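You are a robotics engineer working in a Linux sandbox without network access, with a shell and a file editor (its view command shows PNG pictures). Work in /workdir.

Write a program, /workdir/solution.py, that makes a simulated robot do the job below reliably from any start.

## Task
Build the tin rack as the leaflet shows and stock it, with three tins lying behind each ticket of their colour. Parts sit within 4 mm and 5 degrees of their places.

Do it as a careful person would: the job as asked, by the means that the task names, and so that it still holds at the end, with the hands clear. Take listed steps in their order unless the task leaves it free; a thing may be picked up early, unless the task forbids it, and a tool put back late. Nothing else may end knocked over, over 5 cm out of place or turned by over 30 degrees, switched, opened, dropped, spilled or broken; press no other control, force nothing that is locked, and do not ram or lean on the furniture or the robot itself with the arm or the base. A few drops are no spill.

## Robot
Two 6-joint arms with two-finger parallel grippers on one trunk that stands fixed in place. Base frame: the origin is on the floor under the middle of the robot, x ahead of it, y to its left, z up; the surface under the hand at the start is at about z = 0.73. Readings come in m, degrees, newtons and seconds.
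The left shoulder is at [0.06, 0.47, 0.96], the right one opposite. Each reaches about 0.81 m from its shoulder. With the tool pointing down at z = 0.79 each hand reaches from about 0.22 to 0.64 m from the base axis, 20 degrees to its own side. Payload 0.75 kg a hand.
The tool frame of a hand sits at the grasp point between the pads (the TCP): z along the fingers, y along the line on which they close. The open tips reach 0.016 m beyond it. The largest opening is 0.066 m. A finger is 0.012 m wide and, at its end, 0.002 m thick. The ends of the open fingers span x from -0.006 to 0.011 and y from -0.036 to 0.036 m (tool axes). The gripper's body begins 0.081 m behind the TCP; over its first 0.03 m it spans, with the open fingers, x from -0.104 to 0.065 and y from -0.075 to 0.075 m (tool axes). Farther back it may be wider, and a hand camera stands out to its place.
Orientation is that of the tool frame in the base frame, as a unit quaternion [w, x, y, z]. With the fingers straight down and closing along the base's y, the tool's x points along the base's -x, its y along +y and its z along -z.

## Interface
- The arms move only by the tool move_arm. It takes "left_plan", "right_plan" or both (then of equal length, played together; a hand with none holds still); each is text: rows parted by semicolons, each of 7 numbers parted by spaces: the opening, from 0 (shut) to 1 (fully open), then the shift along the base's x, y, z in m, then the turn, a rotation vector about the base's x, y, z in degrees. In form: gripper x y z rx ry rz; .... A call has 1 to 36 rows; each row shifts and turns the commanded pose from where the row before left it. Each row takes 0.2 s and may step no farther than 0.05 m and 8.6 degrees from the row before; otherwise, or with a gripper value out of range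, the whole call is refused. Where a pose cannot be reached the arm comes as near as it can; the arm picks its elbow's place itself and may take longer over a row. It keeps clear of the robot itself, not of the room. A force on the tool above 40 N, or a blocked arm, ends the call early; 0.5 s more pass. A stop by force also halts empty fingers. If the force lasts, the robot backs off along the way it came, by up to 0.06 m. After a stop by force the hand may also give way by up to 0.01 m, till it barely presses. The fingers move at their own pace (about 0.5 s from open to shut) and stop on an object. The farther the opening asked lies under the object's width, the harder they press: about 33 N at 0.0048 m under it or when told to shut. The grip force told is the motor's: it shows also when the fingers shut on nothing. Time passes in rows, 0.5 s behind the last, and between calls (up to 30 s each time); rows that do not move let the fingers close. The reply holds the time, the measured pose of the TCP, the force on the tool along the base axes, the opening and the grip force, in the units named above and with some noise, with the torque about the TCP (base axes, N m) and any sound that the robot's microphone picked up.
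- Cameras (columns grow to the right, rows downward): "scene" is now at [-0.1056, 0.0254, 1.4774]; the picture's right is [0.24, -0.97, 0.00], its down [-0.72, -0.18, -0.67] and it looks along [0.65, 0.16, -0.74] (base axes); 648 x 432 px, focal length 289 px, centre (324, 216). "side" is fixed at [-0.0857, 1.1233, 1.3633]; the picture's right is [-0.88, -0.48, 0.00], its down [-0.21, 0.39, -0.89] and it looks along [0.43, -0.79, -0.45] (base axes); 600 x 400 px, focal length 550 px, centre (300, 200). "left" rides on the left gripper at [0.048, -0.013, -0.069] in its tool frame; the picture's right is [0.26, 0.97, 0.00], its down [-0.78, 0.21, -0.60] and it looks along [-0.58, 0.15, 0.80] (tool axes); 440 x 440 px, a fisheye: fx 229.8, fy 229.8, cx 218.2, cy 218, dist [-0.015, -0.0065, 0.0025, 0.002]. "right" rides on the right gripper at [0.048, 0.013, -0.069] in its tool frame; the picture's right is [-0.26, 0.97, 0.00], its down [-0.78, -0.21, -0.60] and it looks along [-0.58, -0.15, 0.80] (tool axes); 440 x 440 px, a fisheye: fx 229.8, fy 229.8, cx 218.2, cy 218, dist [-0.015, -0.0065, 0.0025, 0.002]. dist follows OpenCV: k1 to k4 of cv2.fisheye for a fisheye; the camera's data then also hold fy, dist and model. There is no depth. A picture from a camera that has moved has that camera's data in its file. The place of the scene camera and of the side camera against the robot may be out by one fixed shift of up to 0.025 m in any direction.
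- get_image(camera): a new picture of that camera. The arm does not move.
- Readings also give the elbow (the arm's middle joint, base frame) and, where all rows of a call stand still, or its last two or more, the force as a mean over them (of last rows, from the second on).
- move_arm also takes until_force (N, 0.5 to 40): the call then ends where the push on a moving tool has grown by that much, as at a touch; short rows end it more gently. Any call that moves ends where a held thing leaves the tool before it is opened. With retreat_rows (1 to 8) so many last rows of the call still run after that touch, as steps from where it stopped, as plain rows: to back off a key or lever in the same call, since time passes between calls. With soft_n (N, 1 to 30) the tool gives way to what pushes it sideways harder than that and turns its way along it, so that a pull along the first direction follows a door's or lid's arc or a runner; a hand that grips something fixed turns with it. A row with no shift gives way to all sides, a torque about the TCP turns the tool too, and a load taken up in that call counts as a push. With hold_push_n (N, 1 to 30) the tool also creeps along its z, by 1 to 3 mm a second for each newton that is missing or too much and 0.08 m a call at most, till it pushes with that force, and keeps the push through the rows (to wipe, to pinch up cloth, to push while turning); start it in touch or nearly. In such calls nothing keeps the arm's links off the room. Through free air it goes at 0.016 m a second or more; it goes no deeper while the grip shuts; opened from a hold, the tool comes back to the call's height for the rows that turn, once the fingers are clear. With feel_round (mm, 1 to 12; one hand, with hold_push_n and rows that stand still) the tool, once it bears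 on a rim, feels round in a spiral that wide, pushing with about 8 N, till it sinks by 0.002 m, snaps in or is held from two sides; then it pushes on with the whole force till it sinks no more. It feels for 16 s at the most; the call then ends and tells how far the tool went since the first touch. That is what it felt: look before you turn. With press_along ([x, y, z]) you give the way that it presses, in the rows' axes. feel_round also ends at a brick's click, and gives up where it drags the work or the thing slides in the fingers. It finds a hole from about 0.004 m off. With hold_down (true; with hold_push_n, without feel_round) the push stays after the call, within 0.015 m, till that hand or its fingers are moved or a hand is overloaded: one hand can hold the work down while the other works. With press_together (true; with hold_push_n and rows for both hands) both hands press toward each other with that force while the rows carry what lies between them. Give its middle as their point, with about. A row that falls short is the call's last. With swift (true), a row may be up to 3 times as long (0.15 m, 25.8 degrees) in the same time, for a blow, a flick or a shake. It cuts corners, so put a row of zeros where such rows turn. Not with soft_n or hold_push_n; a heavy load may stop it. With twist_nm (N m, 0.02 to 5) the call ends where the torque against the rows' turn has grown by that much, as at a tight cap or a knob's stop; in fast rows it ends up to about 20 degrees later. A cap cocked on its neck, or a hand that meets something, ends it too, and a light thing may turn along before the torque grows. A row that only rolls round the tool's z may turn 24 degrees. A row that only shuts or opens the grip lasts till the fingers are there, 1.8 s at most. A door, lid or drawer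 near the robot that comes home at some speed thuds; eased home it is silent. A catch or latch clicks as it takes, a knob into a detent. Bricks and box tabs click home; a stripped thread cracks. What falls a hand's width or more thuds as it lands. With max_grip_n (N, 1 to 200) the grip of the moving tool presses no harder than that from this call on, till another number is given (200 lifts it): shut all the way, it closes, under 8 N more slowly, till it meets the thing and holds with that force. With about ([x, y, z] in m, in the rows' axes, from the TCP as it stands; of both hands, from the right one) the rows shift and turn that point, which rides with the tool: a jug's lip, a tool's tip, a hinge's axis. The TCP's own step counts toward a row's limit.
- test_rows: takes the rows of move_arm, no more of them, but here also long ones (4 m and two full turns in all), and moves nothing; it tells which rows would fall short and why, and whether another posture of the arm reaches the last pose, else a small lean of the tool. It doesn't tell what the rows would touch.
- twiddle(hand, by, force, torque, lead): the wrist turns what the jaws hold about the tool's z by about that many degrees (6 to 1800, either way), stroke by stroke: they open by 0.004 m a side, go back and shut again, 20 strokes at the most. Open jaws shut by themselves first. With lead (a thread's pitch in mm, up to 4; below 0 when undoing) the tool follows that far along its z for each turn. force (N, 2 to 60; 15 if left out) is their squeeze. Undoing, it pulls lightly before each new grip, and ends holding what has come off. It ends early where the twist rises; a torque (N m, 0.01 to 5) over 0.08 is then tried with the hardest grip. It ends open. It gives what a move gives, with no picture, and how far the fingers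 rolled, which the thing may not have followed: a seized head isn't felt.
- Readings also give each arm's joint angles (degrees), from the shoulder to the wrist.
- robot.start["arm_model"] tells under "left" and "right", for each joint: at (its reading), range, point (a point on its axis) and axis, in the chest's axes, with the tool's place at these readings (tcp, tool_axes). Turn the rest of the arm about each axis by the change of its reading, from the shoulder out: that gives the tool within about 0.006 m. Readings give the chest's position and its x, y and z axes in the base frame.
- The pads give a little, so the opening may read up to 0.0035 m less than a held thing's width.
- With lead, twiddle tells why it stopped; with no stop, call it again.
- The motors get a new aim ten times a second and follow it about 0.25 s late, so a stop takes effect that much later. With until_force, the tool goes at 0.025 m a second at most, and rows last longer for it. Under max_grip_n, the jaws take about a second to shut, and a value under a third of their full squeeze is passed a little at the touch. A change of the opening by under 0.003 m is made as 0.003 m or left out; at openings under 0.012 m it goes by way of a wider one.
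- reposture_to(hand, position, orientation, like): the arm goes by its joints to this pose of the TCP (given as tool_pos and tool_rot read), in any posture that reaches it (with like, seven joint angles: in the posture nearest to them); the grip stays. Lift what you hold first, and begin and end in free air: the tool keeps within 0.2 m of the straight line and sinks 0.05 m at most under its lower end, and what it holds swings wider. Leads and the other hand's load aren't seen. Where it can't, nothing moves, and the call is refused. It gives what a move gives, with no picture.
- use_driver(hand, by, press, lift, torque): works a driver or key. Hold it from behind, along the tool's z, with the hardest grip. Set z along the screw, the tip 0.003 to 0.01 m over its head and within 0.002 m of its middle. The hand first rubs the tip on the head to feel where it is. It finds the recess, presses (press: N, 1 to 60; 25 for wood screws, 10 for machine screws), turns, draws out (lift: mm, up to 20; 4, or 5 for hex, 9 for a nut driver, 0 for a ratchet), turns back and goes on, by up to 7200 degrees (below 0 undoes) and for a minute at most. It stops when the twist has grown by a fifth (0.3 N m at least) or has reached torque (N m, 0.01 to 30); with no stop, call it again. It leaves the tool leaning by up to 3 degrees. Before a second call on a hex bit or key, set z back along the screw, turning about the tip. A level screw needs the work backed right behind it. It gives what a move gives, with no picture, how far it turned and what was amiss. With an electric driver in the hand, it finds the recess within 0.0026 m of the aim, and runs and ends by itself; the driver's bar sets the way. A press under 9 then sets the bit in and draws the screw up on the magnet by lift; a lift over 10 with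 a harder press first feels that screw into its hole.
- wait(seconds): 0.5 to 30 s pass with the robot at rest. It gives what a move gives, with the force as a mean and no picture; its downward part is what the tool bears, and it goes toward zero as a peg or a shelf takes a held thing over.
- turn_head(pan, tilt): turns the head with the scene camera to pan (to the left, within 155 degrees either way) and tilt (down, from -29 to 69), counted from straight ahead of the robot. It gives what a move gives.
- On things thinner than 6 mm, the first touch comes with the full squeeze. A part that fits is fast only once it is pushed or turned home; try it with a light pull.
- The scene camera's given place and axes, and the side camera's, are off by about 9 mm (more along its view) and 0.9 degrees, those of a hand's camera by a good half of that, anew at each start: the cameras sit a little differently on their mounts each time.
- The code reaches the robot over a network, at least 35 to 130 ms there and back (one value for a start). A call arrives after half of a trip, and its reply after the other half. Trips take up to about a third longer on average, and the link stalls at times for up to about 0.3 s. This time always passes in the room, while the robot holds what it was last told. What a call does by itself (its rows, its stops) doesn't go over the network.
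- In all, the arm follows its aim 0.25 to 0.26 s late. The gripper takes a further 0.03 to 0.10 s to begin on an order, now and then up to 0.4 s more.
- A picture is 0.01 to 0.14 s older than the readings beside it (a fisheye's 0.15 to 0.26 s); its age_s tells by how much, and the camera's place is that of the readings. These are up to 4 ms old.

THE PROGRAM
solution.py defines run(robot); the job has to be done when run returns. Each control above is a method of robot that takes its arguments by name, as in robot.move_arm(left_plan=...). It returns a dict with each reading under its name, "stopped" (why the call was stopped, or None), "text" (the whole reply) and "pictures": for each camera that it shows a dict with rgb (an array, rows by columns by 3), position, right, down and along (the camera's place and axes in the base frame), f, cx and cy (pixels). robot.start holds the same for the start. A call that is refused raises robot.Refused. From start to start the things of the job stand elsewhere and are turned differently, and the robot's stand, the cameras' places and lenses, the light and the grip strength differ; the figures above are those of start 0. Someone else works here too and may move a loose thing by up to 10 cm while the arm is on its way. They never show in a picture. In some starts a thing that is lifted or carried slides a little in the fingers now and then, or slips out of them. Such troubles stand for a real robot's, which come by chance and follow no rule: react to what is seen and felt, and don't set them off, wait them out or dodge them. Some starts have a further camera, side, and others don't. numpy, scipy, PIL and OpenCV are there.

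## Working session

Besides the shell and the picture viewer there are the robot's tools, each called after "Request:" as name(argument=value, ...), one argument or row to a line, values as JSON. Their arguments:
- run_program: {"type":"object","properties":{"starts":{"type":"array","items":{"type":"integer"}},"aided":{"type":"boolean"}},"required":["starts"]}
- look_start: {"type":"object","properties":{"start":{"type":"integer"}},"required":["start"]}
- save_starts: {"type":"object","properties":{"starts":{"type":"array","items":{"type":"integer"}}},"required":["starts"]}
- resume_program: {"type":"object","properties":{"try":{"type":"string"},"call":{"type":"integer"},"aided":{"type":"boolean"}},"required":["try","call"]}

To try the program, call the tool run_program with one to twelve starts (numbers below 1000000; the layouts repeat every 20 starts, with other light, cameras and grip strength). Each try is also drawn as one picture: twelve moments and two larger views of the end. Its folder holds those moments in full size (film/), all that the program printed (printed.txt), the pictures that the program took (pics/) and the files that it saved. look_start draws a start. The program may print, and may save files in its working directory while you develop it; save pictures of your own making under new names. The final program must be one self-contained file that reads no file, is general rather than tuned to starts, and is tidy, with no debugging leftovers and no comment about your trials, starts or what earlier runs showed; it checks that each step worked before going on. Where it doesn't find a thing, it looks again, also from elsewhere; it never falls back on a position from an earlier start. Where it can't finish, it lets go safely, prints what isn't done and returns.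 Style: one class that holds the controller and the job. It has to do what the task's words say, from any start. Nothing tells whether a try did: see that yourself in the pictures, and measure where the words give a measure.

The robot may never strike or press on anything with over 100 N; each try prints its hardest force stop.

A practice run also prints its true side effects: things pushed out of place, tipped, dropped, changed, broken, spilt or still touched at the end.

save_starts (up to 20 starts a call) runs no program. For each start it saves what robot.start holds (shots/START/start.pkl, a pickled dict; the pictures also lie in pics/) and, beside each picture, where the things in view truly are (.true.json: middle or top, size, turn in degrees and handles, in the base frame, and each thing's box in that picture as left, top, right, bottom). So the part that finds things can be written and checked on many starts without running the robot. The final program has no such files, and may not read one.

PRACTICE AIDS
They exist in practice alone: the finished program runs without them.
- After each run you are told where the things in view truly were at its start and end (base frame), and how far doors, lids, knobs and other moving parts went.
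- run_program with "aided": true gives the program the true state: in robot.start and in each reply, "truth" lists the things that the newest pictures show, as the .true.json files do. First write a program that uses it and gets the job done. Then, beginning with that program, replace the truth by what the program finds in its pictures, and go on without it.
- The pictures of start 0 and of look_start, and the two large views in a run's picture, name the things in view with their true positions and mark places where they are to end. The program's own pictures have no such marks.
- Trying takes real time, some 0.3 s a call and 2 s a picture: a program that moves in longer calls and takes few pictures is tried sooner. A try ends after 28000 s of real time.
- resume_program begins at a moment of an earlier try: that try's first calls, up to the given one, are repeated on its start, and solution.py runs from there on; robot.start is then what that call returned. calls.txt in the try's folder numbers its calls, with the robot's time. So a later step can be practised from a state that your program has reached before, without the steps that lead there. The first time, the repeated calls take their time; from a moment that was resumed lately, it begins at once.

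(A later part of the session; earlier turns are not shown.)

```bash
cd /workdir; cat src/50_look.py src/60_motion.py
```

```text
    # ------------------------------------------------------------ looking

    def take_picture(self, camera):
        picture = self.robot.get_image(camera=camera)["pictures"][camera]
        if camera in HANDS:
            self.refine_angles(camera, camera_pose(picture) @ inv(self.arms[camera].mount), spread(0.1, 0.02))
        else:
            self.head = camera_pose(picture)
        return make_view(picture, camera + " camera")

    def screens(self, camera):
        """All that can hide something from a camera."""
        own_lens = camera.replace("camera", "lens")
        pieces = self.thing_pieces() + self.arm_pieces("left") + self.arm_pieces("right")
        screens = solids([piece for piece in pieces if piece[0] != own_lens])
        robot = 8 * MM if camera == "scene camera" else 1.5 * MM
        growth = {"finger": robot, "base": -0.4 * MM, "leaflet": 5 * MM}
        screens.growth = np.array([growth.get(name, 0.6 * MM if name in self.things else 3 * robot)
                                   for name in screens.names])
        return screens

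    def in_sight(self, eye, name, points, screens):
        """Which points of a thing, given in the base frame, nothing hides from the eye."""
        if not len(points):
            return np.zeros(0, bool)
        low, high = np.minimum(points.min(0), eye), np.maximum(points.max(0), eye)
        near = ((screens.low + NEAR / 2 < high) & (screens.high - NEAR / 2 > low)).all(1) | (screens.names == name)
        growth = np.where(screens.names == name, -0.4 * MM, screens.growth)
        return ~hidden(eye, points, screens.planes[near], growth[near])

    def sample(self, view, names, step):
        """The things' visible edge points, and how their pixels move with the filter's states."""
        camera, screens = self.pose(view.camera), self.screens(view.camera)
        to_camera, camera_moves = inv(camera), self.sensitivity(view.camera)
        rows = []
        for number, name in enumerate(names):
            T = self.pose(name)
            points, normals, polarity, groups = edge_samples(view, self.things[name].shape, to_camera @ T, step)
            keep = self.in_sight(camera[:3, 3], name, apply(T, points), screens)
            points = apply(T, points[keep])
            local = apply(to_camera, points)
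            pixels = project(view, local)
            slope = np.stack([(project(view, local + 1e-5 * axis) - pixels) / 1e-5 for axis in camera[:3, :3]], -1)
            motion = np.concatenate([slope, np.cross(points[:, None], slope)], -1)
            rows.append((pixels, normals[keep], polarity[keep], groups[keep] + 1000 * number,
                         np.linalg.norm(local, axis=1), motion @ (self.sensitivity(name) - camera_moves)))
        fields = ("pixels", "normals", "polarity", "groups", "distance", "motion")
        return SimpleNamespace(**{field: np.concatenate(column) for field, column in zip(fields, zip(*rows))})

    def fit_roughly(self, view, names, memory):
        """Searches the likely changes of the estimate for the one that lays most edges on the picture's."""
        change = np.zeros(len(self.covariance))
        found = self.sample(view, names, 9)
        if len(found.pixels) < 6:
            return change
        values, vectors = np.linalg.eigh(self.covariance)
        root = vectors * np.sqrt(np.maximum(values, 0))
        moves = (found.motion @ root).reshape(-1, len(change)) / np.sqrt(len(found.pixels))
        power, modes = np.linalg.eigh(moves.T @ moves)
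        blur = min(np.sqrt(power.sum()) / 2.2, 9)
        if blur < 0.6:
            return change
        count = min(10, np.sum(power > 0.1))
        basis, best, scatter = root @ modes[:, -count:], np.zeros(count), np.eye(count) * 1.2
        for level in [b for b in (8, 5, 3, 2) if b < 1.3 * blur] + [1.2]:
            pick = self.random.permutation(len(found.pixels))[:300]
            maps, directions = edge_maps(view, level), direction_index(found.normals[pick])
            slope, origin = (found.motion[pick] @ basis).reshape(-1, count), best
            for _ in range(3 if level == 1.2 else 2):
                tries = best + self.random.standard_normal((1200, count)) @ scatter.T
                pixels = found.pixels[pick] + ((tries - origin) @ slope.T).reshape(len(tries), -1, 2)
                scores = maps[(directions, *pixel_index(view, pixels))].mean(1) - 0.004 * (tries ** 2).sum(1)
                elite = tries[np.argsort(-scores)[:40]]
                best = elite.mean(0)
                scatter = np.linalg.cholesky(1.5 * np.atleast_2d(np.cov(elite.T)) + 1e-3 * np.eye(count))
            change = basis @ best
            self.correct(memory, change)
            if level > 2:
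                found = self.sample(view, names, 9)
                if len(found.pixels) < 6:
                    break
        return change

    def fit_finely(self, view, names, memory, change):
        """An iterated Kalman update by the edges found near the expected ones."""
        size = len(change)
        for reaches in (((4, 1.8), (3, 1.3)), ((2, 1.0), (2, 0.8), (2, 0.8))):
            found, origin = self.sample(view, names, 5), change
            if not len(found.pixels):
                return change, self.covariance, {name: (0, 0.0) for name in names}
            slope = np.einsum("ni,nij->nj", found.normals, found.motion)
            groups, member = np.unique(found.groups, return_inverse=True)
            members = np.equal.outer(np.arange(len(groups)), member).astype(float)
            shared = members @ (0.25 ** 2 + (0.3 * MM * view.focal / found.distance) ** 2) / members.sum(1)
            for reach, width in reaches:
                pixels = found.pixels + found.motion @ (change - origin)
                offsets, clear = find_edges(view, pixels, found.normals, found.polarity, reach, width)
                weights = 3 * clear / (1 + (offsets / (0.7 * width)) ** 2) ** 2
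                rows = np.c_[slope, offsets + slope @ change]
                sums = members @ (rows * weights[:, None])
                normal = (rows.T * weights) @ rows - (sums.T / (members @ weights + 1 / shared)) @ sums
                covariance = np.linalg.solve(np.eye(size) + self.covariance @ normal[:-1, :-1], self.covariance)
                change = covariance @ normal[:-1, -1]
            self.correct(memory, change)
        hits, owner = (clear > 0) & (abs(offsets) < 0.9), found.groups // 1000
        matches = {name: (int(np.sum(owner == k)), hits[owner == k].sum() / max(np.sum(owner == k), 1))
                   for k, name in enumerate(names)}
        return change, (covariance + covariance.T) / 2, matches

    def fit(self, view, names):
        """Corrects the estimate by those things that match the picture; tells each one's match."""
        memory = self.remember()
        change = self.fit_roughly(view, names, memory)
        change, covariance, matches = self.fit_finely(view, names, memory, change)
        good = [name for name in names if matches[name][0] >= 6 and matches[name][1] >= GOOD_MATCH]
        if good and any(matches[name][0] >= 12 for name in names if name not in good):
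            change, covariance, _ = self.fit_finely(view, good, memory, change)
        if sum(matches[name][0] for name in good) >= 12:
            self.covariance = covariance
        else:
            self.correct(memory, 0 * change)
        return matches

    def read_colours(self, view, name):
        """The share of a tin's or ticket's visible label that has each colour."""
        camera = self.pose(view.camera)
        points = apply(self.pose(name), self.things[name].shape.spots)
        index = pixel_index(view, project(view, apply(inv(camera), points)))
        keep = view.usable[index] & self.in_sight(camera[:3, 3], name, points, self.screens(view.camera))
        if keep.sum() < 3:
            return dict.fromkeys(LANES, 0.0)
        maps = colour_maps(view.image[index][None, keep], np.array([160.0, 123, 76]))
        return {colour: float(maps[colour].mean()) for colour in LANES}

    def look(self, camera, *single):
        """Takes a picture and corrects the estimate by it; the named things are fitted one by one."""
        view = self.views[camera] = self.take_picture(camera)
        self.study(view, single)
        return view

    def study(self, view, single=()):
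        """Fits the base and each tray with what stands on it, the plainest to see first."""
        to_camera = inv(self.pose(view.camera))
        held = [arm.held for arm in self.arms.values()]
        families, sizes = {}, {}
        for name, thing in self.things.items():
            if name in (*single, *held, "leaflet") or thing.doubtful:
                continue
            T = to_camera @ self.pose(name)
            if view.dist is None or np.linalg.norm(T[:3, 3]) < 0.48:
                root = self.frames[name].parent or name
                size = len(edge_samples(view, thing.shape, T, 9)[0])
                if size:
                    families.setdefault(root, []).append(name)
                    sizes[root] = sizes.get(root, 0) + size * (3 if name == "base" else 1)
        view.matches = {}
        for root in sorted(families, key=sizes.get, reverse=True):
            view.matches.update(self.fit(view, families[root]))
        for name in single:
            view.matches.update(self.fit(view, [name]))
        for name, (count, share) in view.matches.items():
            thing = self.things[name]
            if thing.kind in ("tin", "ticket") and count >= 6 and share >= GOOD_MATCH:
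                for colour, amount in self.read_colours(view, name).items():
                    thing.votes[colour] += amount

    def search_table(self, view, members, xs, ys, yaws):
        """The place on the table where a group of (shape, pose) shows its colours best, and how well."""
        camera = self.pose(view.camera)
        ground = np.array(cuboid(np.linspace(0.3, 0.7, 20), np.linspace(-0.4, 0.4, 30), [TABLE]))
        red, green, blue = view.image[pixel_index(view, project(view, apply(inv(camera), ground)))].T
        wooden = (red > 1.05 * green) & (green > 1.1 * blue) & (green > 0.68 * red)
        if wooden.sum() < 30:
            return None, 0.0
        maps = colour_maps(view.image, np.median(np.c_[red, green, blue][wooden], 0))
        screens = solids([("", shape, T) for shape, T in members])
        eye = camera[:3, 3] - (np.mean(xs), np.mean(ys), TABLE)
        patches = {}
        for shape, T in members:
            points = apply(T, shape.spots)
            covered = hidden(eye, points, screens.planes, np.full(len(screens.planes), -0.4 * MM))
            for point, colour in zip(points[~covered], np.array(shape.colours)[~covered]):
                patches.setdefault((id(shape), colour), []).append(point)
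        places = np.array(cuboid(xs, ys, [TABLE]))
        best = (None, 0.0)
        for yaw in yaws:
            scores = []
            for (_, colour), points in patches.items():
                turned = apply(turn(2, yaw * DEG), points[::len(points) // 48 + 1])
                index = pixel_index(view, project(view, apply(inv(camera), places[:, None] + turned)))
                scores.append((maps[colour] * view.usable)[index].mean(1) + 0.1)
            scores = np.exp(np.average(np.log(scores), 0, [min(len(p), 48) for p in patches.values()])) - 0.1
            if scores.max() > best[1]:
                best = (shift(*places[scores.argmax()]) @ turn(2, yaw * DEG), scores.max())
        return best

    def find_on_table(self, view, name):
        """Searches the table for the base, a tray with what it holds, or the leaflet behind the base."""
        members = [(SHAPES[name], np.eye(4))] + [(SHAPES[kind], T) for kind, T in KIT.get(name, ())]
        xs = np.arange(0.33, 0.72, 0.015)
        if name == "leaflet":
            xs = self.pose("base")[0, 3] + np.arange(0.13, 0.4, 0.015)
        close = np.arange(-0.018, 0.019, 0.004)
        best = (None, 0.0)
        for ys in np.split(np.arange(-40, 40) * 0.015, 4):
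            T, score = self.search_table(view, members, xs, ys, range(-24, 25, 8))
            if score > 0.2:
                yaws = np.arctan2(T[1, 0], T[0, 0]) / DEG + np.arange(-8, 9, 2)
                best = max(best, self.search_table(view, members, T[0, 3] + close, T[1, 3] + close, yaws),
                           key=lambda found: found[1])
        return best

    def tie_to_scene_camera(self, name):
        """Gives a thing found in the scene picture that camera's error, along its line of sight."""
        T, eye = self.pose(name), self.pose("scene camera")[:3, 3]
        ray = T[:3, 3] - eye
        onto_table = np.eye(3) - np.outer(ray / ray[2], (0, 0, 1))
        moves = (adjoint(shift(*-T[:3, 3])) @ self.sensitivity("scene camera"))[:3]
        F, start = np.eye(len(self.covariance)), self.frames[name].index.start
        F[start:start + 3] += T[:3, :3].T @ onto_table @ moves
        self.covariance = F @ self.covariance @ F.T

    def find_kit(self):
        """Finds the base, the trays and the leaflet with the scene camera, turning the head if need be."""
        for head in (None, (0, 50), (20, 45), (-20, 45)):
            if head:
                self.take_reply(self.robot.turn_head(pan=head[0], tilt=head[1]))
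            view = self.take_picture("scene")
            for name in ("base", *KIT, "leaflet"):
                if name in self.things or (name != "base" and "base" not in self.things):
                    continue
                T, score = self.find_on_table(view, name)
                if score > 0.4:
                    self.add_thing(name, name, None, T, spread((5, 5, 0.2), (0.03, 0.03, 1.5)))
                    self.tie_to_scene_camera(name)
                    for kind, local in KIT.get(name, ()):
                        self.add_thing(f"{kind} {len(self.things)}", kind, name, local,
                                       spread((1.0, 0.6, 0.3), (0.3, 0.2, 0.5)))
            if all(name in self.things for name in ("base", *KIT, "leaflet")):
                self.study(view)
                return
        if not all(name in self.things for name in ("base", *KIT)):
            raise RuntimeError("the base or a tray is not to be seen")

    # ------------------------------------------------------------ moving

    def solve(self, hand, tool):
        """The true joint angles that put the tool at a pose."""
        return inverse(self.arms[hand].shoulder, tool @ inv(self.frames[hand].local))[0]

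    def strain(self, hand, joints):
        """A cost for coming near the joints' limits; infinite beyond them."""
        angles = joints - self.arms[hand].error
        room = np.minimum(angles - JOINT_LOW, JOINT_HIGH - angles) / DEG
        room[..., 2] = np.minimum(room[..., 2], joints[..., 2] / DEG - 20)
        cost = (np.maximum(1 - room / (10, 5, 20, 30, 20, 25), 0) ** 2).sum(-1)
        return np.where(room.min(-1) > 0, cost, np.inf)

    def send(self, hand, commands, **options):
        """Sends joint commands as rows of tool steps; tells whether all of them ran."""
        arm = self.arms[hand]
        rows, before = [], forward(arm.shoulder, arm.command)
        for after in forward(arm.shoulder, np.array(commands)):
            step = difference(before, after) / spread(1000, 1)
            count = int(max(np.linalg.norm(step[:3]) / 0.049, np.linalg.norm(step[3:]) / 8.5)) + 1
            rows += [" ".join(f"{v:.7f}" for v in (arm.opening / FULL_GAP, *step / count))] * count
            before = after
        arm.command = commands[-1]
        for first in range(0, len(rows), 36):
            self.take_reply(self.robot.move_arm(**{hand + "_plan": ";".join(rows[first:first + 36])}, **options))
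            if self.reply["stopped"]:
                arm.command = arm.angles + sag(arm.shoulder, arm.angles) + arm.trim
                return False
        return True

    def drive(self, hand, path, pace=1.0, touching=False):
        """Follows a path of true joint angles, leading each joint by its sag and its friction."""
        arm = self.arms[hand]
        path = np.vstack([self.joints(hand), *path]) - arm.error
        tools = forward(arm.shoulder, path)
        steps = np.array([difference(a, b) for a, b in zip(tools, tools[1:])])
        effort = np.max([np.linalg.norm(steps[:, :3], axis=1) / 0.036, np.linalg.norm(steps[:, 3:], axis=1) / (7 * DEG),
                         abs(np.diff(path, axis=0)).max(1) / (7 * DEG)], axis=0) / pace
        effort = np.r_[0, np.cumsum(effort + 1e-6)]
        speeds = np.ones(int(effort[-1] + 2))
        speeds[[0, -1]] = 0.5
        marks = np.cumsum(speeds) / speeds.sum() * effort[-1]
        goals = np.stack([np.interp(marks, effort, path[:, j]) for j in range(6)], 1)
        commands, reached, run = [], path[0], np.zeros(6)
        for goal in goals:
            moving = abs(goal - reached) > 0.06 * DEG
            run = np.where(moving, goal - reached + run * (run * (goal - reached) > 0), run)
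            reached = np.where(moving, goal, reached)
            play = SHORT_PLAY + (LONG_PLAY - SHORT_PLAY) * np.minimum(abs(run) / (3 * DEG), 1)
            commands.append(goal + sag(arm.shoulder, goal) + arm.trim + np.sign(run) * play)
        done = self.send(hand, commands + commands[-1:])
        miss = goals[-1] - arm.angles
        if done and not touching:
            arm.trim = arm.trim + np.where(abs(run) > 0.3 * DEG, 0.5, 0.2) * np.clip(miss, -2 * DEG, 2 * DEG)
        return done and abs(miss).max() < 3 * DEG

    def glide(self, hand, *poses, pace=0.6, touching=False):
        """Moves the tool along straight lines through the poses."""
        path, before = [], self.pose(hand)
        for after in poses:
            count = int(np.linalg.norm(difference(before, after) / spread(6, 3))) + 1
            path += [self.solve(hand, blend(before, after, k / count)) for k in range(1, count + 1)]
            before = after
        return self.drive(hand, path, pace, touching)

    def grip(self, hand, gap, **options):
        self.arms[hand].opening = min(gap, FULL_GAP)
        self.send(hand, [self.arms[hand].command], **options)

    def obstacles(self, hand, without=(), other_arm=True):
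        pieces = self.thing_pieces((self.arms[hand].held, *without)) + [("room", ROOM, np.eye(4))]
        return solids(pieces + (self.arm_pieces(OTHER[hand]) if other_arm else []))

    def moving_skin(self, hand, gap):
        """The points of a hand and of what it holds, in the tool's frame."""
        pieces, held = self.hand_pieces(hand, np.eye(4), gap), self.arms[hand].held
        if held:
            pieces.append((held, self.things[held].shape, self.frames[held].local))
        return skin(pieces)

    def room_at(self, hand, joints, points, obstacles):
        frames = links(self.arms[hand].shoulder, joints)
        return min(clearance(apply(frames[5], points), obstacles),
                   clearance(apply(frames[2], FOREARM_LINK.skin), obstacles))

    def find_path(self, hand, goal):
        """Joint angles from here to the goal that keep clear of everything, or None."""
        arm, start = self.arms[hand], self.joints(hand)
        points, obstacles = self.moving_skin(hand, max(arm.gap, arm.opening)), self.obstacles(hand)
        known = {}

        def room(q):
            if q.tobytes() not in known:
                reachable = q is start or q is goal or np.isfinite(self.strain(hand, q))
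                known[q.tobytes()] = self.room_at(hand, q, points, obstacles) if reachable else -np.inf
            return known[q.tobytes()]

        def between(a, b):
            count = int(abs((b - a) * (2, 2, 1.5, 1, 1, 1)).max() / (5 * DEG)) + 1
            return [a + (b - a) * k / count for k in range(1, count)] + [b]

        def ways_out(end):
            """Poses above or behind an end, reached without coming nearer to anything."""
            tool = forward(arm.shoulder, end)
            poses = [raised(tool, up) @ shift(z=-back) for up, back in ((0.04, 0), (0.09, 0), (0, 0.05), (0.05, 0.08))]
            ways = [inverse(arm.shoulder, T)[0] for T in poses] + [
                end + np.array([0, -a, b, 0, a - b, 0]) * DEG for a, b in ((8, 0), (16, 4), (28, 14), (45, 35))]
            least = min(22 * MM, room(end) - 2.5 * MM)
            return [end] + [q for q in ways if all(room(via) > least for via in between(end, q))]

        def free(route):
            """Between its ways out, a route gains room as it leaves either of them."""
            vias = [q for a, b in zip(route[1:-2], route[2:-1]) for q in between(a, b)]
            return all(room(vias[k]) > min(22 * MM, *(room(end) - 1.5 * MM + 0.06 * np.linalg.norm(vias[k] - end)
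                                                      for end in (route[1], route[-2])))
                       for k in self.random.permutation(len(vias)))

        routes = [(start, a, b, goal) for a, b in product(ways_out(start), ways_out(goal))]
        for k in self.random.integers(len(routes), size=150):
            middle = (start + goal) / 2 + ((0, -15, 5, 0, 0, 0) + self.random.standard_normal(6) * 18) * DEG
            routes.append((start, routes[k][1], middle, routes[k][2], goal))
        routes.sort(key=lambda route: np.linalg.norm(np.diff(route, axis=0) * (2, 2, 2, 1, 1, 0.6), axis=1).sum())
        route = next(filter(free, routes), None)
        return route and [q for a, b in zip(route, route[1:]) for q in between(a, b)]

    def travel(self, hand, tool, opening=None, make_way=True):
        """Goes to a pose round all obstacles; the other hand makes way if it is free to."""
        arm, other = self.arms[hand], OTHER[hand]
        if opening is not None:
            arm.opening = opening
        goal = self.solve(hand, tool)
        may_park = make_way and not self.arms[other].held
        if may_park and self.room_at(hand, goal, self.moving_skin(hand, arm.opening),
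                                     solids(self.arm_pieces(other))) < NEAR:
            self.park(other)
        path = self.find_path(hand, goal)
        if path is None and may_park and self.park(other):
            path = self.find_path(hand, goal)
        return path is not None and self.drive(hand, path, 0.85 if arm.held else 1.0)

    def rest_pose(self, hand):
        side = np.sign(self.arms[hand].shoulder[1])
        return hand_pose((0.36, 0.52 * side, 1.02), 10 * side)

    def park(self, hand):
        tool = self.rest_pose(hand)
        there = np.linalg.norm(difference(tool, self.pose(hand)) / spread(30, 10)) < 1
        return there or self.travel(hand, tool, make_way=False)

    def reset_command(self, hand):
        """Goes to the rest pose by the robot's own means, after which the command is known exactly."""
        arm, tool = self.arms[hand], self.rest_pose(hand)
        quaternion = np.roll(Rotation.from_matrix(tool[:3, :3]).as_quat(), 1)
        self.take_reply(self.robot.reposture_to(hand=hand, position=tool[:3, 3].tolist(),
                                                orientation=quaternion.tolist()))
        arm.command, arm.trim = inverse(arm.shoulder, tool)[0], np.zeros(6)

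    def viewpoint(self, hand, target, azimuth, elevation, distance, aim):
        """The tool pose whose camera sees a point from that way, `aim` degrees off the fingers' line."""
        R = hand_pose((0, 0, 0), azimuth, 90 - elevation - aim)
        sight = R[:3, :3] @ (-np.sin(aim * DEG), 0, np.cos(aim * DEG))
        return shift(*(target - distance * sight - R[:3, :3] @ self.arms[hand].mount[:3, 3])) @ R

    def visit(self, hand, target, wishes, make_way=True):
        """Takes the camera to the first of the wished (azimuth, elevation, distance, aim) that it can reach."""
        points, obstacles = self.moving_skin(hand, FULL_GAP), self.obstacles(hand, other_arm=not make_way)
        for wish in wishes:
            tool = self.viewpoint(hand, target, *wish)
            joints = self.solve(hand, tool)
            if (self.strain(hand, joints) < 0.6 and self.room_at(hand, joints, points, obstacles) >= NEAR
                    and self.travel(hand, tool, FULL_GAP, make_way)):
                return True
        return False

    def survey(self):
        """Finds everything, then lets each hand look at the base and its tray from several sides."""
        for hand in HANDS:
            self.reset_command(hand)
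        self.find_kit()
        for hand in HANDS:
            side = np.sign(self.arms[hand].shoulder[1])
            tray = max(KIT, key=lambda name: side * self.pose(name)[1, 3])
            for name, azimuth, elevation, distance in (("base", -45, 55, 0.3), ("base", -100, 45, 0.24),
                                                       ("base", 0, 45, 0.24), (tray, -5, 50, 0.27),
                                                       (tray, 70, 65, 0.27)):
                wishes = [(side * (azimuth + turn_by), elevation + tilt, distance + back, 22)
                          for back in (0, 0.04, 0.08) for tilt in (0, -10, 10) for turn_by in (0, -15, 15, -30, 30)]
                if self.visit(hand, self.pose(name)[:3, 3], wishes):
                    self.look(hand)
```

```bash
cd /workdir; cat src/70_plan.py src/80_job.py src/x_dev.py src/x_full.py
```

```text
    # ------------------------------------------------------------ planning

    def rate(self, hand, name, ways, grasps, height, opening):
        """The cost of each grasp of a thing, by the best of the (pose, roll, cost) ways; and that way's number."""
        poses, rolls, costs = map(np.array, zip(*ways))
        tools = poses[:, None] @ rolled(grasps[None], rolls[:, None])
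        stations = (tools, approach(tools), raised(tools, height))
        costs = costs[:, None] + np.max([self.strain(hand, self.solve(hand, T)) for T in stations], 0)
        obstacles = self.obstacles(hand, (name,), other_arm=False)
        pieces = self.hand_pieces(hand, np.eye(4), opening)
        slack = 2.5 * MM * (len(grasps) == 1)
        parts = ((skin(pieces[:2]), 1.5 * MM - slack, 5 * MM), (skin(pieces[2:]), 6 * MM - slack, 18 * MM))
        best, choice = np.full(len(grasps), np.inf), np.zeros(len(grasps), int)
        columns = np.arange(len(grasps))
        for rows in np.argsort(costs, 0):
            total = costs[rows, columns]
            for points, least, ample in parts:
                tried = total < best
                if tried.any():
                    room = clearance(apply(tools[rows, columns][tried], points), obstacles)
                    total[tried] += np.where(room > least, np.maximum((ample - room) / (ample - least), 0) ** 2, np.inf)
            choice, best = np.where(total < best, rows, choice), np.minimum(total, best)
        return best, choice

    def pick_ways(self, name):
        return [(self.pose(name), roll, cost) for roll, cost in self.things[name].shape.rolls.items()]

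    def pick_costs(self, hand, name):
        shape, grasps = self.things[name].shape, self.grasps[self.things[name].kind]
        costs, choice = self.rate(hand, name, self.pick_ways(name), grasps.poses, shape.lift * MM, shape.opening * MM)
        return costs + grasps.costs, choice

    def place_ways(self, name, seat):
        """A part has one pose in the rack; a tin is let go a little behind its place, turned any way."""
        T = self.pose("base") @ seat
        if self.things[name].kind != "tin":
            return [(T, 0, 0.0)]
        return [(T @ at(0, back, ramp_top(back) - ramp_top(0) + height) @ turn(0, roll * DEG), 0,
                 cost + height / 12 + abs(back - 20) / 30)
                for back in (-4, 4, 12, 20, 28) for height in (2, 8, 16, 24)
                for roll, cost in SHAPES["tin"].rolls.items() if roll >= -10]

    def place_costs(self, hand, name, seat, grasps):
        shape = self.things[name].shape
        return self.rate(hand, name, self.place_ways(name, seat), grasps, (shape.entry + 30) * MM,
                         (shape.width + RELEASE) * MM)

    def costs_to_go(self, name, seat, handovers):
        """For each hand and grasp, the cost of getting the thing into its seat with so many handovers at most."""
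        grasps = self.grasps[self.things[name].kind]
        costs = {hand: self.place_costs(hand, name, seat, grasps.poses)[0] + grasps.costs for hand in HANDS}
        for _ in range(handovers):
            costs = {hand: np.minimum(costs[hand], HANDOVER + np.where(grasps.apart, costs[OTHER[hand]] + grasps.costs,
                                                                       np.inf).min(1)) for hand in HANDS}
        return costs

    def match_up(self, names, seats):
        """The cheapest pairing of like things with seats, as (cost, name, seat), the cheapest to pick first."""
        picks = [{hand: self.pick_costs(hand, name)[0] for hand in HANDS} for name in names]
        onward = [self.costs_to_go(names[0], seat, 2) for seat in seats]
        costs = np.array([[min(1e3, *((pick[hand] + rest[hand]).min() for hand in HANDS)) for rest in onward]
                          for pick in picks])
        pairs = sorted(zip(*linear_sum_assignment(costs)), key=lambda pair: min(map(np.min, picks[pair[0]].values())))
        return [(costs[i, j], names[i], j) for i, j in pairs]

    def meetings(self, giver, grasp):
        """Poses of the held thing at which the other hand can take it by a grasp, the easiest first."""
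        taker, name = OTHER[giver], self.arms[giver].held
        own = inv(self.frames[name].local)
        poses = shift(*self.random.uniform((0.32, -0.12, 0.88), (0.48, 0.12, 1.02), (20000, 3)).T)
        poses[:, :3, :3] = Rotation.from_quat(self.random.standard_normal((len(poses), 4))).as_matrix()
        costs = 3 * poses[:, 2, 3]
        for hand, G in ((giver, own), (taker, grasp)):
            joints = self.solve(hand, poses @ G)
            costs += self.strain(hand, joints) + self.strain(hand, self.solve(hand, poses @ G @ shift(z=-BACK_OFF)))
            costs += 0.4 * (poses @ G)[:, 2, 2] + 0.04 * ((joints - self.joints(hand)) ** 2).sum(1)
        opening = self.things[name].shape.opening * MM
        room = self.obstacles(giver, other_arm=False)
        for k in np.argsort(costs)[:min(25, np.isfinite(costs).sum())]:
            giving, taking = ([self.arm_pieces(hand, self.solve(hand, poses[k] @ G @ shift(z=-back)), opening)
                               for back in (0, BACK_OFF)] for hand, G in ((giver, own), (taker, grasp)))
            points = skin([*giving[0], *giving[1], *taking[0], *taking[1], (name, self.things[name].shape, poses[k])])
            if (clearance(points, room) >= NEAR and clearance(skin(sum(giving, [])), solids(sum(taking, []))) > 3 * MM
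                    and clearance(skin(giving[0][4:]), solids(taking[0][4:])) >= NEAR):
                yield poses[k]

    # ------------------------------------------------------------ handling

    def holder(self, name):
        return next((hand for hand, arm in self.arms.items() if arm.held == name), None)

    def feels(self, hand, name):
        """Whether the gap between the shut fingers is that of the thing."""
        width = self.things[name].shape.width
        return max(width - 4.5, 0.25) < self.arms[hand].gap / MM < width + 2.5

    def pads_on(self, hand, name):
        return apply(inv(self.pose(name)) @ self.pose(hand), PAD)

    def sees(self, camera, name):
        """Looks at a thing; false if it should show plainly and does not."""
        count, share = self.look(camera, name).matches[name]
        return count < 12 or share >= 0.25

    def take(self, hand, name, grasp, roll, waiting, symmetry=np.eye(4)):
        """Goes to a thing by way of a waiting pose, looks, and shuts the fingers on it."""
        shape, hold = self.things[name].shape, symmetry @ rolled(grasp, roll)
        if not self.travel(hand, waiting(self.pose(name) @ hold), shape.opening * MM):
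            return False
        if not self.sees(hand, name):
            self.things[name].doubtful = True
            return False
        tool = self.pose(name) @ hold
        if self.glide(hand, blend(waiting(tool), tool, 0.3), tool, pace=0.5):
            self.grip(hand, 0)
            if self.feels(hand, name):
                self.hang(name, hand, symmetry)
                pads = apply(grasp, PAD)
                self.assume(name, inv(grasp), spread(0.3, 0.6), (1, 3, 5), pads)
                self.loosen(name, spread((0.6, 0, 0.6), (0, 0.6, 0)), pads)
                self.arms[hand].held = name
                self.things[name].grasp = grasp
                return True
        self.grip(hand, shape.opening * MM)
        self.glide(hand, waiting(tool))
        return False

    def pick(self, name, seat):
        """Lifts a thing by the hand and the grasp that get it to its seat most easily."""
        onward = self.costs_to_go(name, seat, 2)
        rated = {hand: self.pick_costs(hand, name) for hand in HANDS}
        hand = min(HANDS, key=lambda hand: np.min(rated[hand][0] + onward[hand]))
        costs = rated[hand][0] + onward[hand]
        if not np.isfinite(costs.min()):
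            raise RuntimeError(f"no hand can bring the {self.things[name].kind} to its place")
        grasp = self.grasps[self.things[name].kind].poses[costs.argmin()]
        roll = self.pick_ways(name)[rated[hand][1][costs.argmin()]][1]
        if self.take(hand, name, grasp, roll, approach):
            self.glide(hand, raised(self.pose(hand), self.things[name].shape.lift * MM), touching=True)

    def hand_over(self, giver, name, costs):
        """Passes the held thing to the other hand, which takes it by the cheapest grasp that can be met."""
        taker, shape, grasps = OTHER[giver], self.things[name].shape, self.grasps[self.things[name].kind]
        for k in np.argsort(costs)[:min(12, np.isfinite(costs).sum())]:
            for meeting in self.meetings(giver, shape.turnover @ grasps.poses[k]):
                if not self.travel(giver, meeting @ inv(self.frames[name].local)):
                    return
                self.loosen(name, SLIDE, self.pads_on(giver, name))
                if not self.sees(giver, name):
                    return
                if self.take(taker, name, grasps.poses[k], 0, lambda T: T @ shift(z=-BACK_OFF), shape.turnover):
                    self.arms[giver].held = None
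                    self.grip(giver, shape.opening * MM)
                    self.glide(giver, self.pose(giver) @ shift(z=-BACK_OFF))
                    self.loosen(name, spread((1, 0, 1), (0, 1, 0)), self.pads_on(taker, name))
                    self.look(giver, name)
                return
        raise RuntimeError(f"the hands cannot pass the {self.things[name].kind} between them")

    def watch(self, hand, name, stations):
        """Puts the free hand where its camera best sees the base and the other hand's load at the first station."""
        other, shape = OTHER[hand], self.things[name].shape
        working = [self.solve(other, tool) for tool in stations]
        pieces = sum((self.arm_pieces(other, joints, FULL_GAP) for joints in working), [])
        pieces += [(name, shape, tool @ self.frames[name].local) for tool in stations]
        obstacles = solids(pieces + self.thing_pieces() + [("room", ROOM, np.eye(4))])
        target = apply(stations[0] @ self.frames[name].local, np.array(shape.middle) * MM)
        points, angles = self.moving_skin(hand, FULL_GAP), {side: arm.angles for side, arm in self.arms.items()}
        self.arms[other].angles = working[0] - self.arms[other].error
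        views = []
        for wish in cuboid(range(-180, 180, 20), (12, 25, 40), (0.15, 0.2, 0.26, 0.33)):
            tool = self.viewpoint(hand, target, *wish, 18)
            joints = self.solve(hand, tool)
            if self.strain(hand, joints) < 0.6 and self.room_at(hand, joints, points, obstacles) >= NEAR:
                self.arms[hand].angles = joints - self.arms[hand].error
                owners = self.sample(self.views[hand], [name, "base"], 9).groups // 1000
                views.append((np.sum(owners == 0) * np.sqrt(min(np.sum(owners == 1), 120)), tool))
        for side, arm in self.arms.items():
            arm.angles = angles[side]
        views.sort(key=lambda view: -view[0])
        return any(self.travel(hand, tool, FULL_GAP, False) for score, tool in views[:4] if score > 0)

    def offset(self, name, seat):
        """How far a thing is from a seat, as a shift and a turn in the base's axes."""
        return difference(seat, inv(self.pose("base")) @ self.pose(name))

    def place(self, hand, name, way):
        """Lowers the held thing to a pose on the base, under both hands' cameras, and lets go."""
        shape, other = self.things[name].shape, OTHER[hand]

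        def above(height, x=0.0, y=0.0):
            return self.pose("base") @ shift(x * MM, y * MM, height * MM) @ way @ inv(self.frames[name].local)

        def inspect(cameras):
            self.loosen(name, SLIDE, self.pads_on(hand, name))
            return all([self.sees(camera, name) for camera in cameras]) and self.feels(hand, name)

        if not (self.travel(hand, above(shape.entry + 30)) and inspect([hand])):
            return
        stations = [above(shape.entry + 6), above(0), above(shape.entry + 30), approach(above(0))]
        cameras = [other, hand] if self.watch(other, name, stations) else [hand]
        if not (self.glide(hand, above(shape.entry + 20), above(shape.entry + 8), pace=0.4) and inspect(cameras)):
            return
        overtravel = 0 if self.things[name].kind == "tin" else 5
        self.glide(hand, above(shape.entry + 4), above(-overtravel), pace=0.25, touching=True)
        if self.offset(name, way)[2] > 3 * MM:
            circle = [above(-overtravel, radius * np.cos(angle), radius * np.sin(angle))
                      for radius, angle in zip((1, 2, 2, 2, 2, 3, 3, 3, 3, 0), np.arange(10) * np.pi / 2)]
            self.glide(hand, *circle, pace=0.12, touching=True)
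        self.loosen("base", spread((1, 1, 0), (0, 0, 0.3)))
        inspect(cameras)
        if self.offset(name, way)[2] > 3 * MM:
            self.glide(hand, above(shape.entry + 20), touching=True)
            return
        self.let_go(hand, name)
        if self.things[name].kind != "tin":
            self.loosen(name, spread(1.5, 1))
        return cameras

    def let_go(self, hand, name):
        shape, tool = self.things[name].shape, self.pose(hand)
        self.hang(name, "base")
        self.arms[hand].held = None
        self.glide(hand, tool, touching=True)
        self.grip(hand, (shape.width + RELEASE) * MM)
        self.glide(hand, approach(tool))

    def carry_on(self, hand, name, seat):
        """Seats the held thing, or passes it to the other hand if that is the better one for it."""
        grasps = self.grasps[self.things[name].kind]
        own, choice = self.place_costs(hand, name, seat, inv(self.frames[name].local)[None])
        index = np.argmin([np.linalg.norm(difference(G, inv(self.frames[name].local)) / spread(10, 10))
                           for G in grasps.poses])
        costs = np.where(grasps.apart[index], self.costs_to_go(name, seat, 1)[OTHER[hand]] + grasps.costs, np.inf)
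        if own[0] + grasps.costs[index] > HANDOVER + costs.min() + 0.5:
            self.hand_over(hand, name, costs)
        elif np.isfinite(own[0]):
            cameras = self.place(hand, name, inv(self.pose("base")) @ self.place_ways(name, seat)[choice[0]][0])
            if cameras and self.things[name].kind == "tin":
                self.assume(name, seat, spread((1.5, 3, 1), (0, 1, 1.5)))
            for camera in cameras or ():
                self.look(camera, name)
        else:
            raise RuntimeError(f"the {self.things[name].kind} is held so that it cannot be seated")

    def sits(self, name, seat):
        offset = abs(self.offset(name, seat))
        return (offset < spread(3.5, 4)).all()

    def bring(self, name, seat):
        """Takes a thing through whatever steps it still needs until it is seen in its seat."""
        for _ in range(8):
            hand = self.holder(name)
            if hand and not self.feels(hand, name):
                raise RuntimeError(f"the {self.things[name].kind} slipped out")
            elif hand:
                self.carry_on(hand, name, seat)
            elif self.things[name].doubtful:
                raise RuntimeError(f"the {self.things[name].kind} is not where it was")
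            elif self.sits(name, seat):
                self.seated[name] = seat
                return
            else:
                self.pick(name, seat)
        raise RuntimeError(f"the {self.things[name].kind} would not go into its place")

    # ------------------------------------------------------------ the job

    def fill(self, kind, places, colour=None):
        """Brings things of a kind and colour to those of the places that are still empty."""
        while True:
            empty = [seat for seat in places if not any(np.allclose(seat, T) for T in self.seated.values())]
            if not empty:
                return
            names = [name for name, thing in self.things.items() if thing.kind == kind and name not in self.seated
                     and colour in (None, self.colour(name))]
            if not names:
                raise RuntimeError(f"no {kind} is left for an empty place")
            _, name, number = self.match_up(names, empty)[0]
            self.bring(name, empty[number])

    def work(self):
        for kind in ("ramp", "divider", "header"):
            self.fill(kind, seats(kind))
        for colour, seat in reversed(list(zip(LANES, seats("ticket")))):
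            self.fill("ticket", [seat], colour)
        for row in range(3):
            for colour in LANES:
                self.fill("tin", [tin_seat(colour, row)], colour)
        for hand in HANDS:
            self.park(hand)


# ---- development only
import pickle, time, copy, os
np.set_printoptions(linewidth=200, suppress=True, precision=1)
STATE = ('covariance', 'frames', 'arms', 'things', 'seated', 'head', 'random')
fmt = lambda d: '%s%s' % (d[:3] * 1e3, d[3:] / DEG)


class Counted:
    def __init__(s, robot, n=0):
        s.r = robot; s.start = robot.start; s.Refused = robot.Refused; s.n = n
    def __getattr__(s, k):
        f = getattr(s.r, k)
        def g(**kw):
            s.n += 1
            return f(**kw)
        return g


class Dev(RackBuilder):
    def __init__(s, robot):
        super().__init__(Counted(robot)); s.moves = []; s.pics = 0; s.t0 = time.process_time(); s.out = open('dev.txt', 'w', buffering=1)
    def say(s, *a):
        print('[%d %.0f]' % (s.robot.n, s.reply['t']), *a, file=s.out)
    def state(s):
        d = {k: getattr(s, k) for k in STATE}
        d['things'] = {n: SimpleNamespace(**{**vars(t), 'shape': None}) for n, t in s.things.items()}
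        d['views'] = {n: SimpleNamespace(camera=v.camera, focal=v.focal, centre=v.centre, dist=v.dist) for n, v in s.views.items()}
        d['reply'] = {k: v for k, v in s.reply.items() if k != 'pictures'}
        return d
    def restore(s, d):
        for k, v in copy.deepcopy(d).items(): setattr(s, k, v)
        for t in s.things.values(): t.shape = SHAPES[t.kind]
        for n, v in getattr(s, 'views', {}).items():
            s.views[n] = make_view(dict(rgb=np.zeros((440, 440, 3) if v.dist is not None else (432, 648, 3)), cx=v.centre[0], cy=v.centre[1], dist=v.dist, f=v.focal), v.camera)
    def mark(s, tag):
        pickle.dump(s.state(), open('state_%d.pkl' % s.robot.n, 'wb')); s.say('MARK', tag)
    def take_picture(s, camera):
        r = s.robot.get_image(camera=camera); s.picture = r['pictures'][camera]; s.truth = r.get('truth')
        real = s.robot; s.robot = SimpleNamespace(get_image=lambda camera: r)
        v = super().take_picture(camera); s.robot = real
        return v
    def study(s, view, single=()):
        s.pics += 1; before = copy.deepcopy(s.state()); C = s.pose(view.camera); t = time.process_time()
        old = {n: s.frames[n].local for n in (*single, 'base')}
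        super().study(view, single)
        pickle.dump(dict(before=before, after=s.state(), picture=s.picture, camera=view.camera, single=single, matches=view.matches, call=s.robot.n, truth=s.truth), open('look_%d.pkl' % s.robot.n, 'wb'))
        f = lambda d: '%s%s' % (d[:3] * 1e3, d[3:] / DEG)
        s.say('look', view.camera.split()[0], '%.1fs' % (time.process_time() - t), 'cam', f(difference(C, s.pose(view.camera))),
              ' '.join('%s:%d/%.2f' % (n.replace(' ', ''), c, m) for n, (c, m) in view.matches.items() if c >= 25 and (m < 0.5 or n == 'base') or n in single),
              *[n + f(to_step(inv(old[n]) @ s.frames[n].local)) for n in old if abs(to_step(inv(old[n]) @ s.frames[n].local)).max() > 6e-4], 'off ' + fmt(s.offset(*s.way)) if s.way else '')
    def send(s, hand, commands, **o):
        ok = super().send(hand, commands, **o)
        extra = [l for l in s.reply['text'].split('\n') if l.split(':')[0] not in s.reply and l.strip()]
        if not ok or extra: s.say('TEXT', s.reply['stopped'], extra)
        return ok
    def drive(s, hand, path, pace=1.0, touching=False):
        a = s.arms[hand]; q0 = a.angles; trim = a.trim; goal = path[-1] - a.error
        ok = super().drive(hand, path, pace, touching)
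        e = difference(forward(a.shoulder, goal), forward(a.shoulder, a.angles))
        s.moves.append(dict(hand=hand, q0=q0, path=np.array(path) - a.error, cmd=a.command, q=a.angles, trim=trim, touching=touching, held=a.held, pace=pace, force=s.reply[hand + '_contact_force'], call=s.robot.n))
        s.say(hand[0], 'touch' if touching else 'move', (s.pose(hand)[:3, 3] * 1e3).round().astype(int), 'err', e[:3] * 1e3, e[3:] / DEG, 'F', np.array(s.reply[hand + '_contact_force']), 'gap %.1f' % (a.gap * 1e3), '' if ok else 'FAILED', 'off ' + fmt(s.offset(*s.way)) if s.way and a.held else '')
        return ok
    def describe(s, G):
        p = apply(G, PAD) * 1e3
        return 'u%.1f y%.1f z%.1f p%.1f%s' % (*p, np.degrees(np.arctan2(G[0, 2], -G[2, 2])), 'f' if G[1, 1] < 0 else '')
    def take(s, hand, name, grasp, roll, *a):
        s.say('TAKE', hand, name, s.describe(grasp), 'roll', roll); ok = super().take(hand, name, grasp, roll, *a)
        s.say('took' if ok else 'MISSED', 'gap %.1f force %.0f' % (s.arms[hand].gap * 1e3, s.reply[hand + '_finger_force']), s.describe(inv(s.frames[name].local)) if ok else ''); return ok
    def place(s, hand, name, way):
        s.say('PLACE', hand, name, s.describe(inv(s.frames[name].local))); s.way = (name, way); r = super().place(hand, name, way); s.way = None; return r
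    way = None
    def bring(s, name, seat):
        s.mark('bring %s to y=%d' % (name, seat[1, 3] * 1e3)); t = s.reply['t']
        try: super().bring(name, seat)
        finally: s.say('DONE' if name in s.seated else 'NOT DONE', name, fmt(s.offset(name, seat)), '%.0fs' % (s.reply['t'] - t))
    def finish(s):
        pickle.dump(s.moves, open('moves.pkl', 'wb')); s.mark('end')
        print('cpu %.0f pics %d' % (time.process_time() - s.t0, s.pics))


def run(robot):
    b = Dev(robot)
    try:
        b.survey()
        b.work()
        print('all done')
    except RuntimeError as e:
        print('gave up:', e); b.say('GAVE UP', e)
        for c in ('left', 'right', 'scene'): b.look(c)
    finally:
        b.finish()
```

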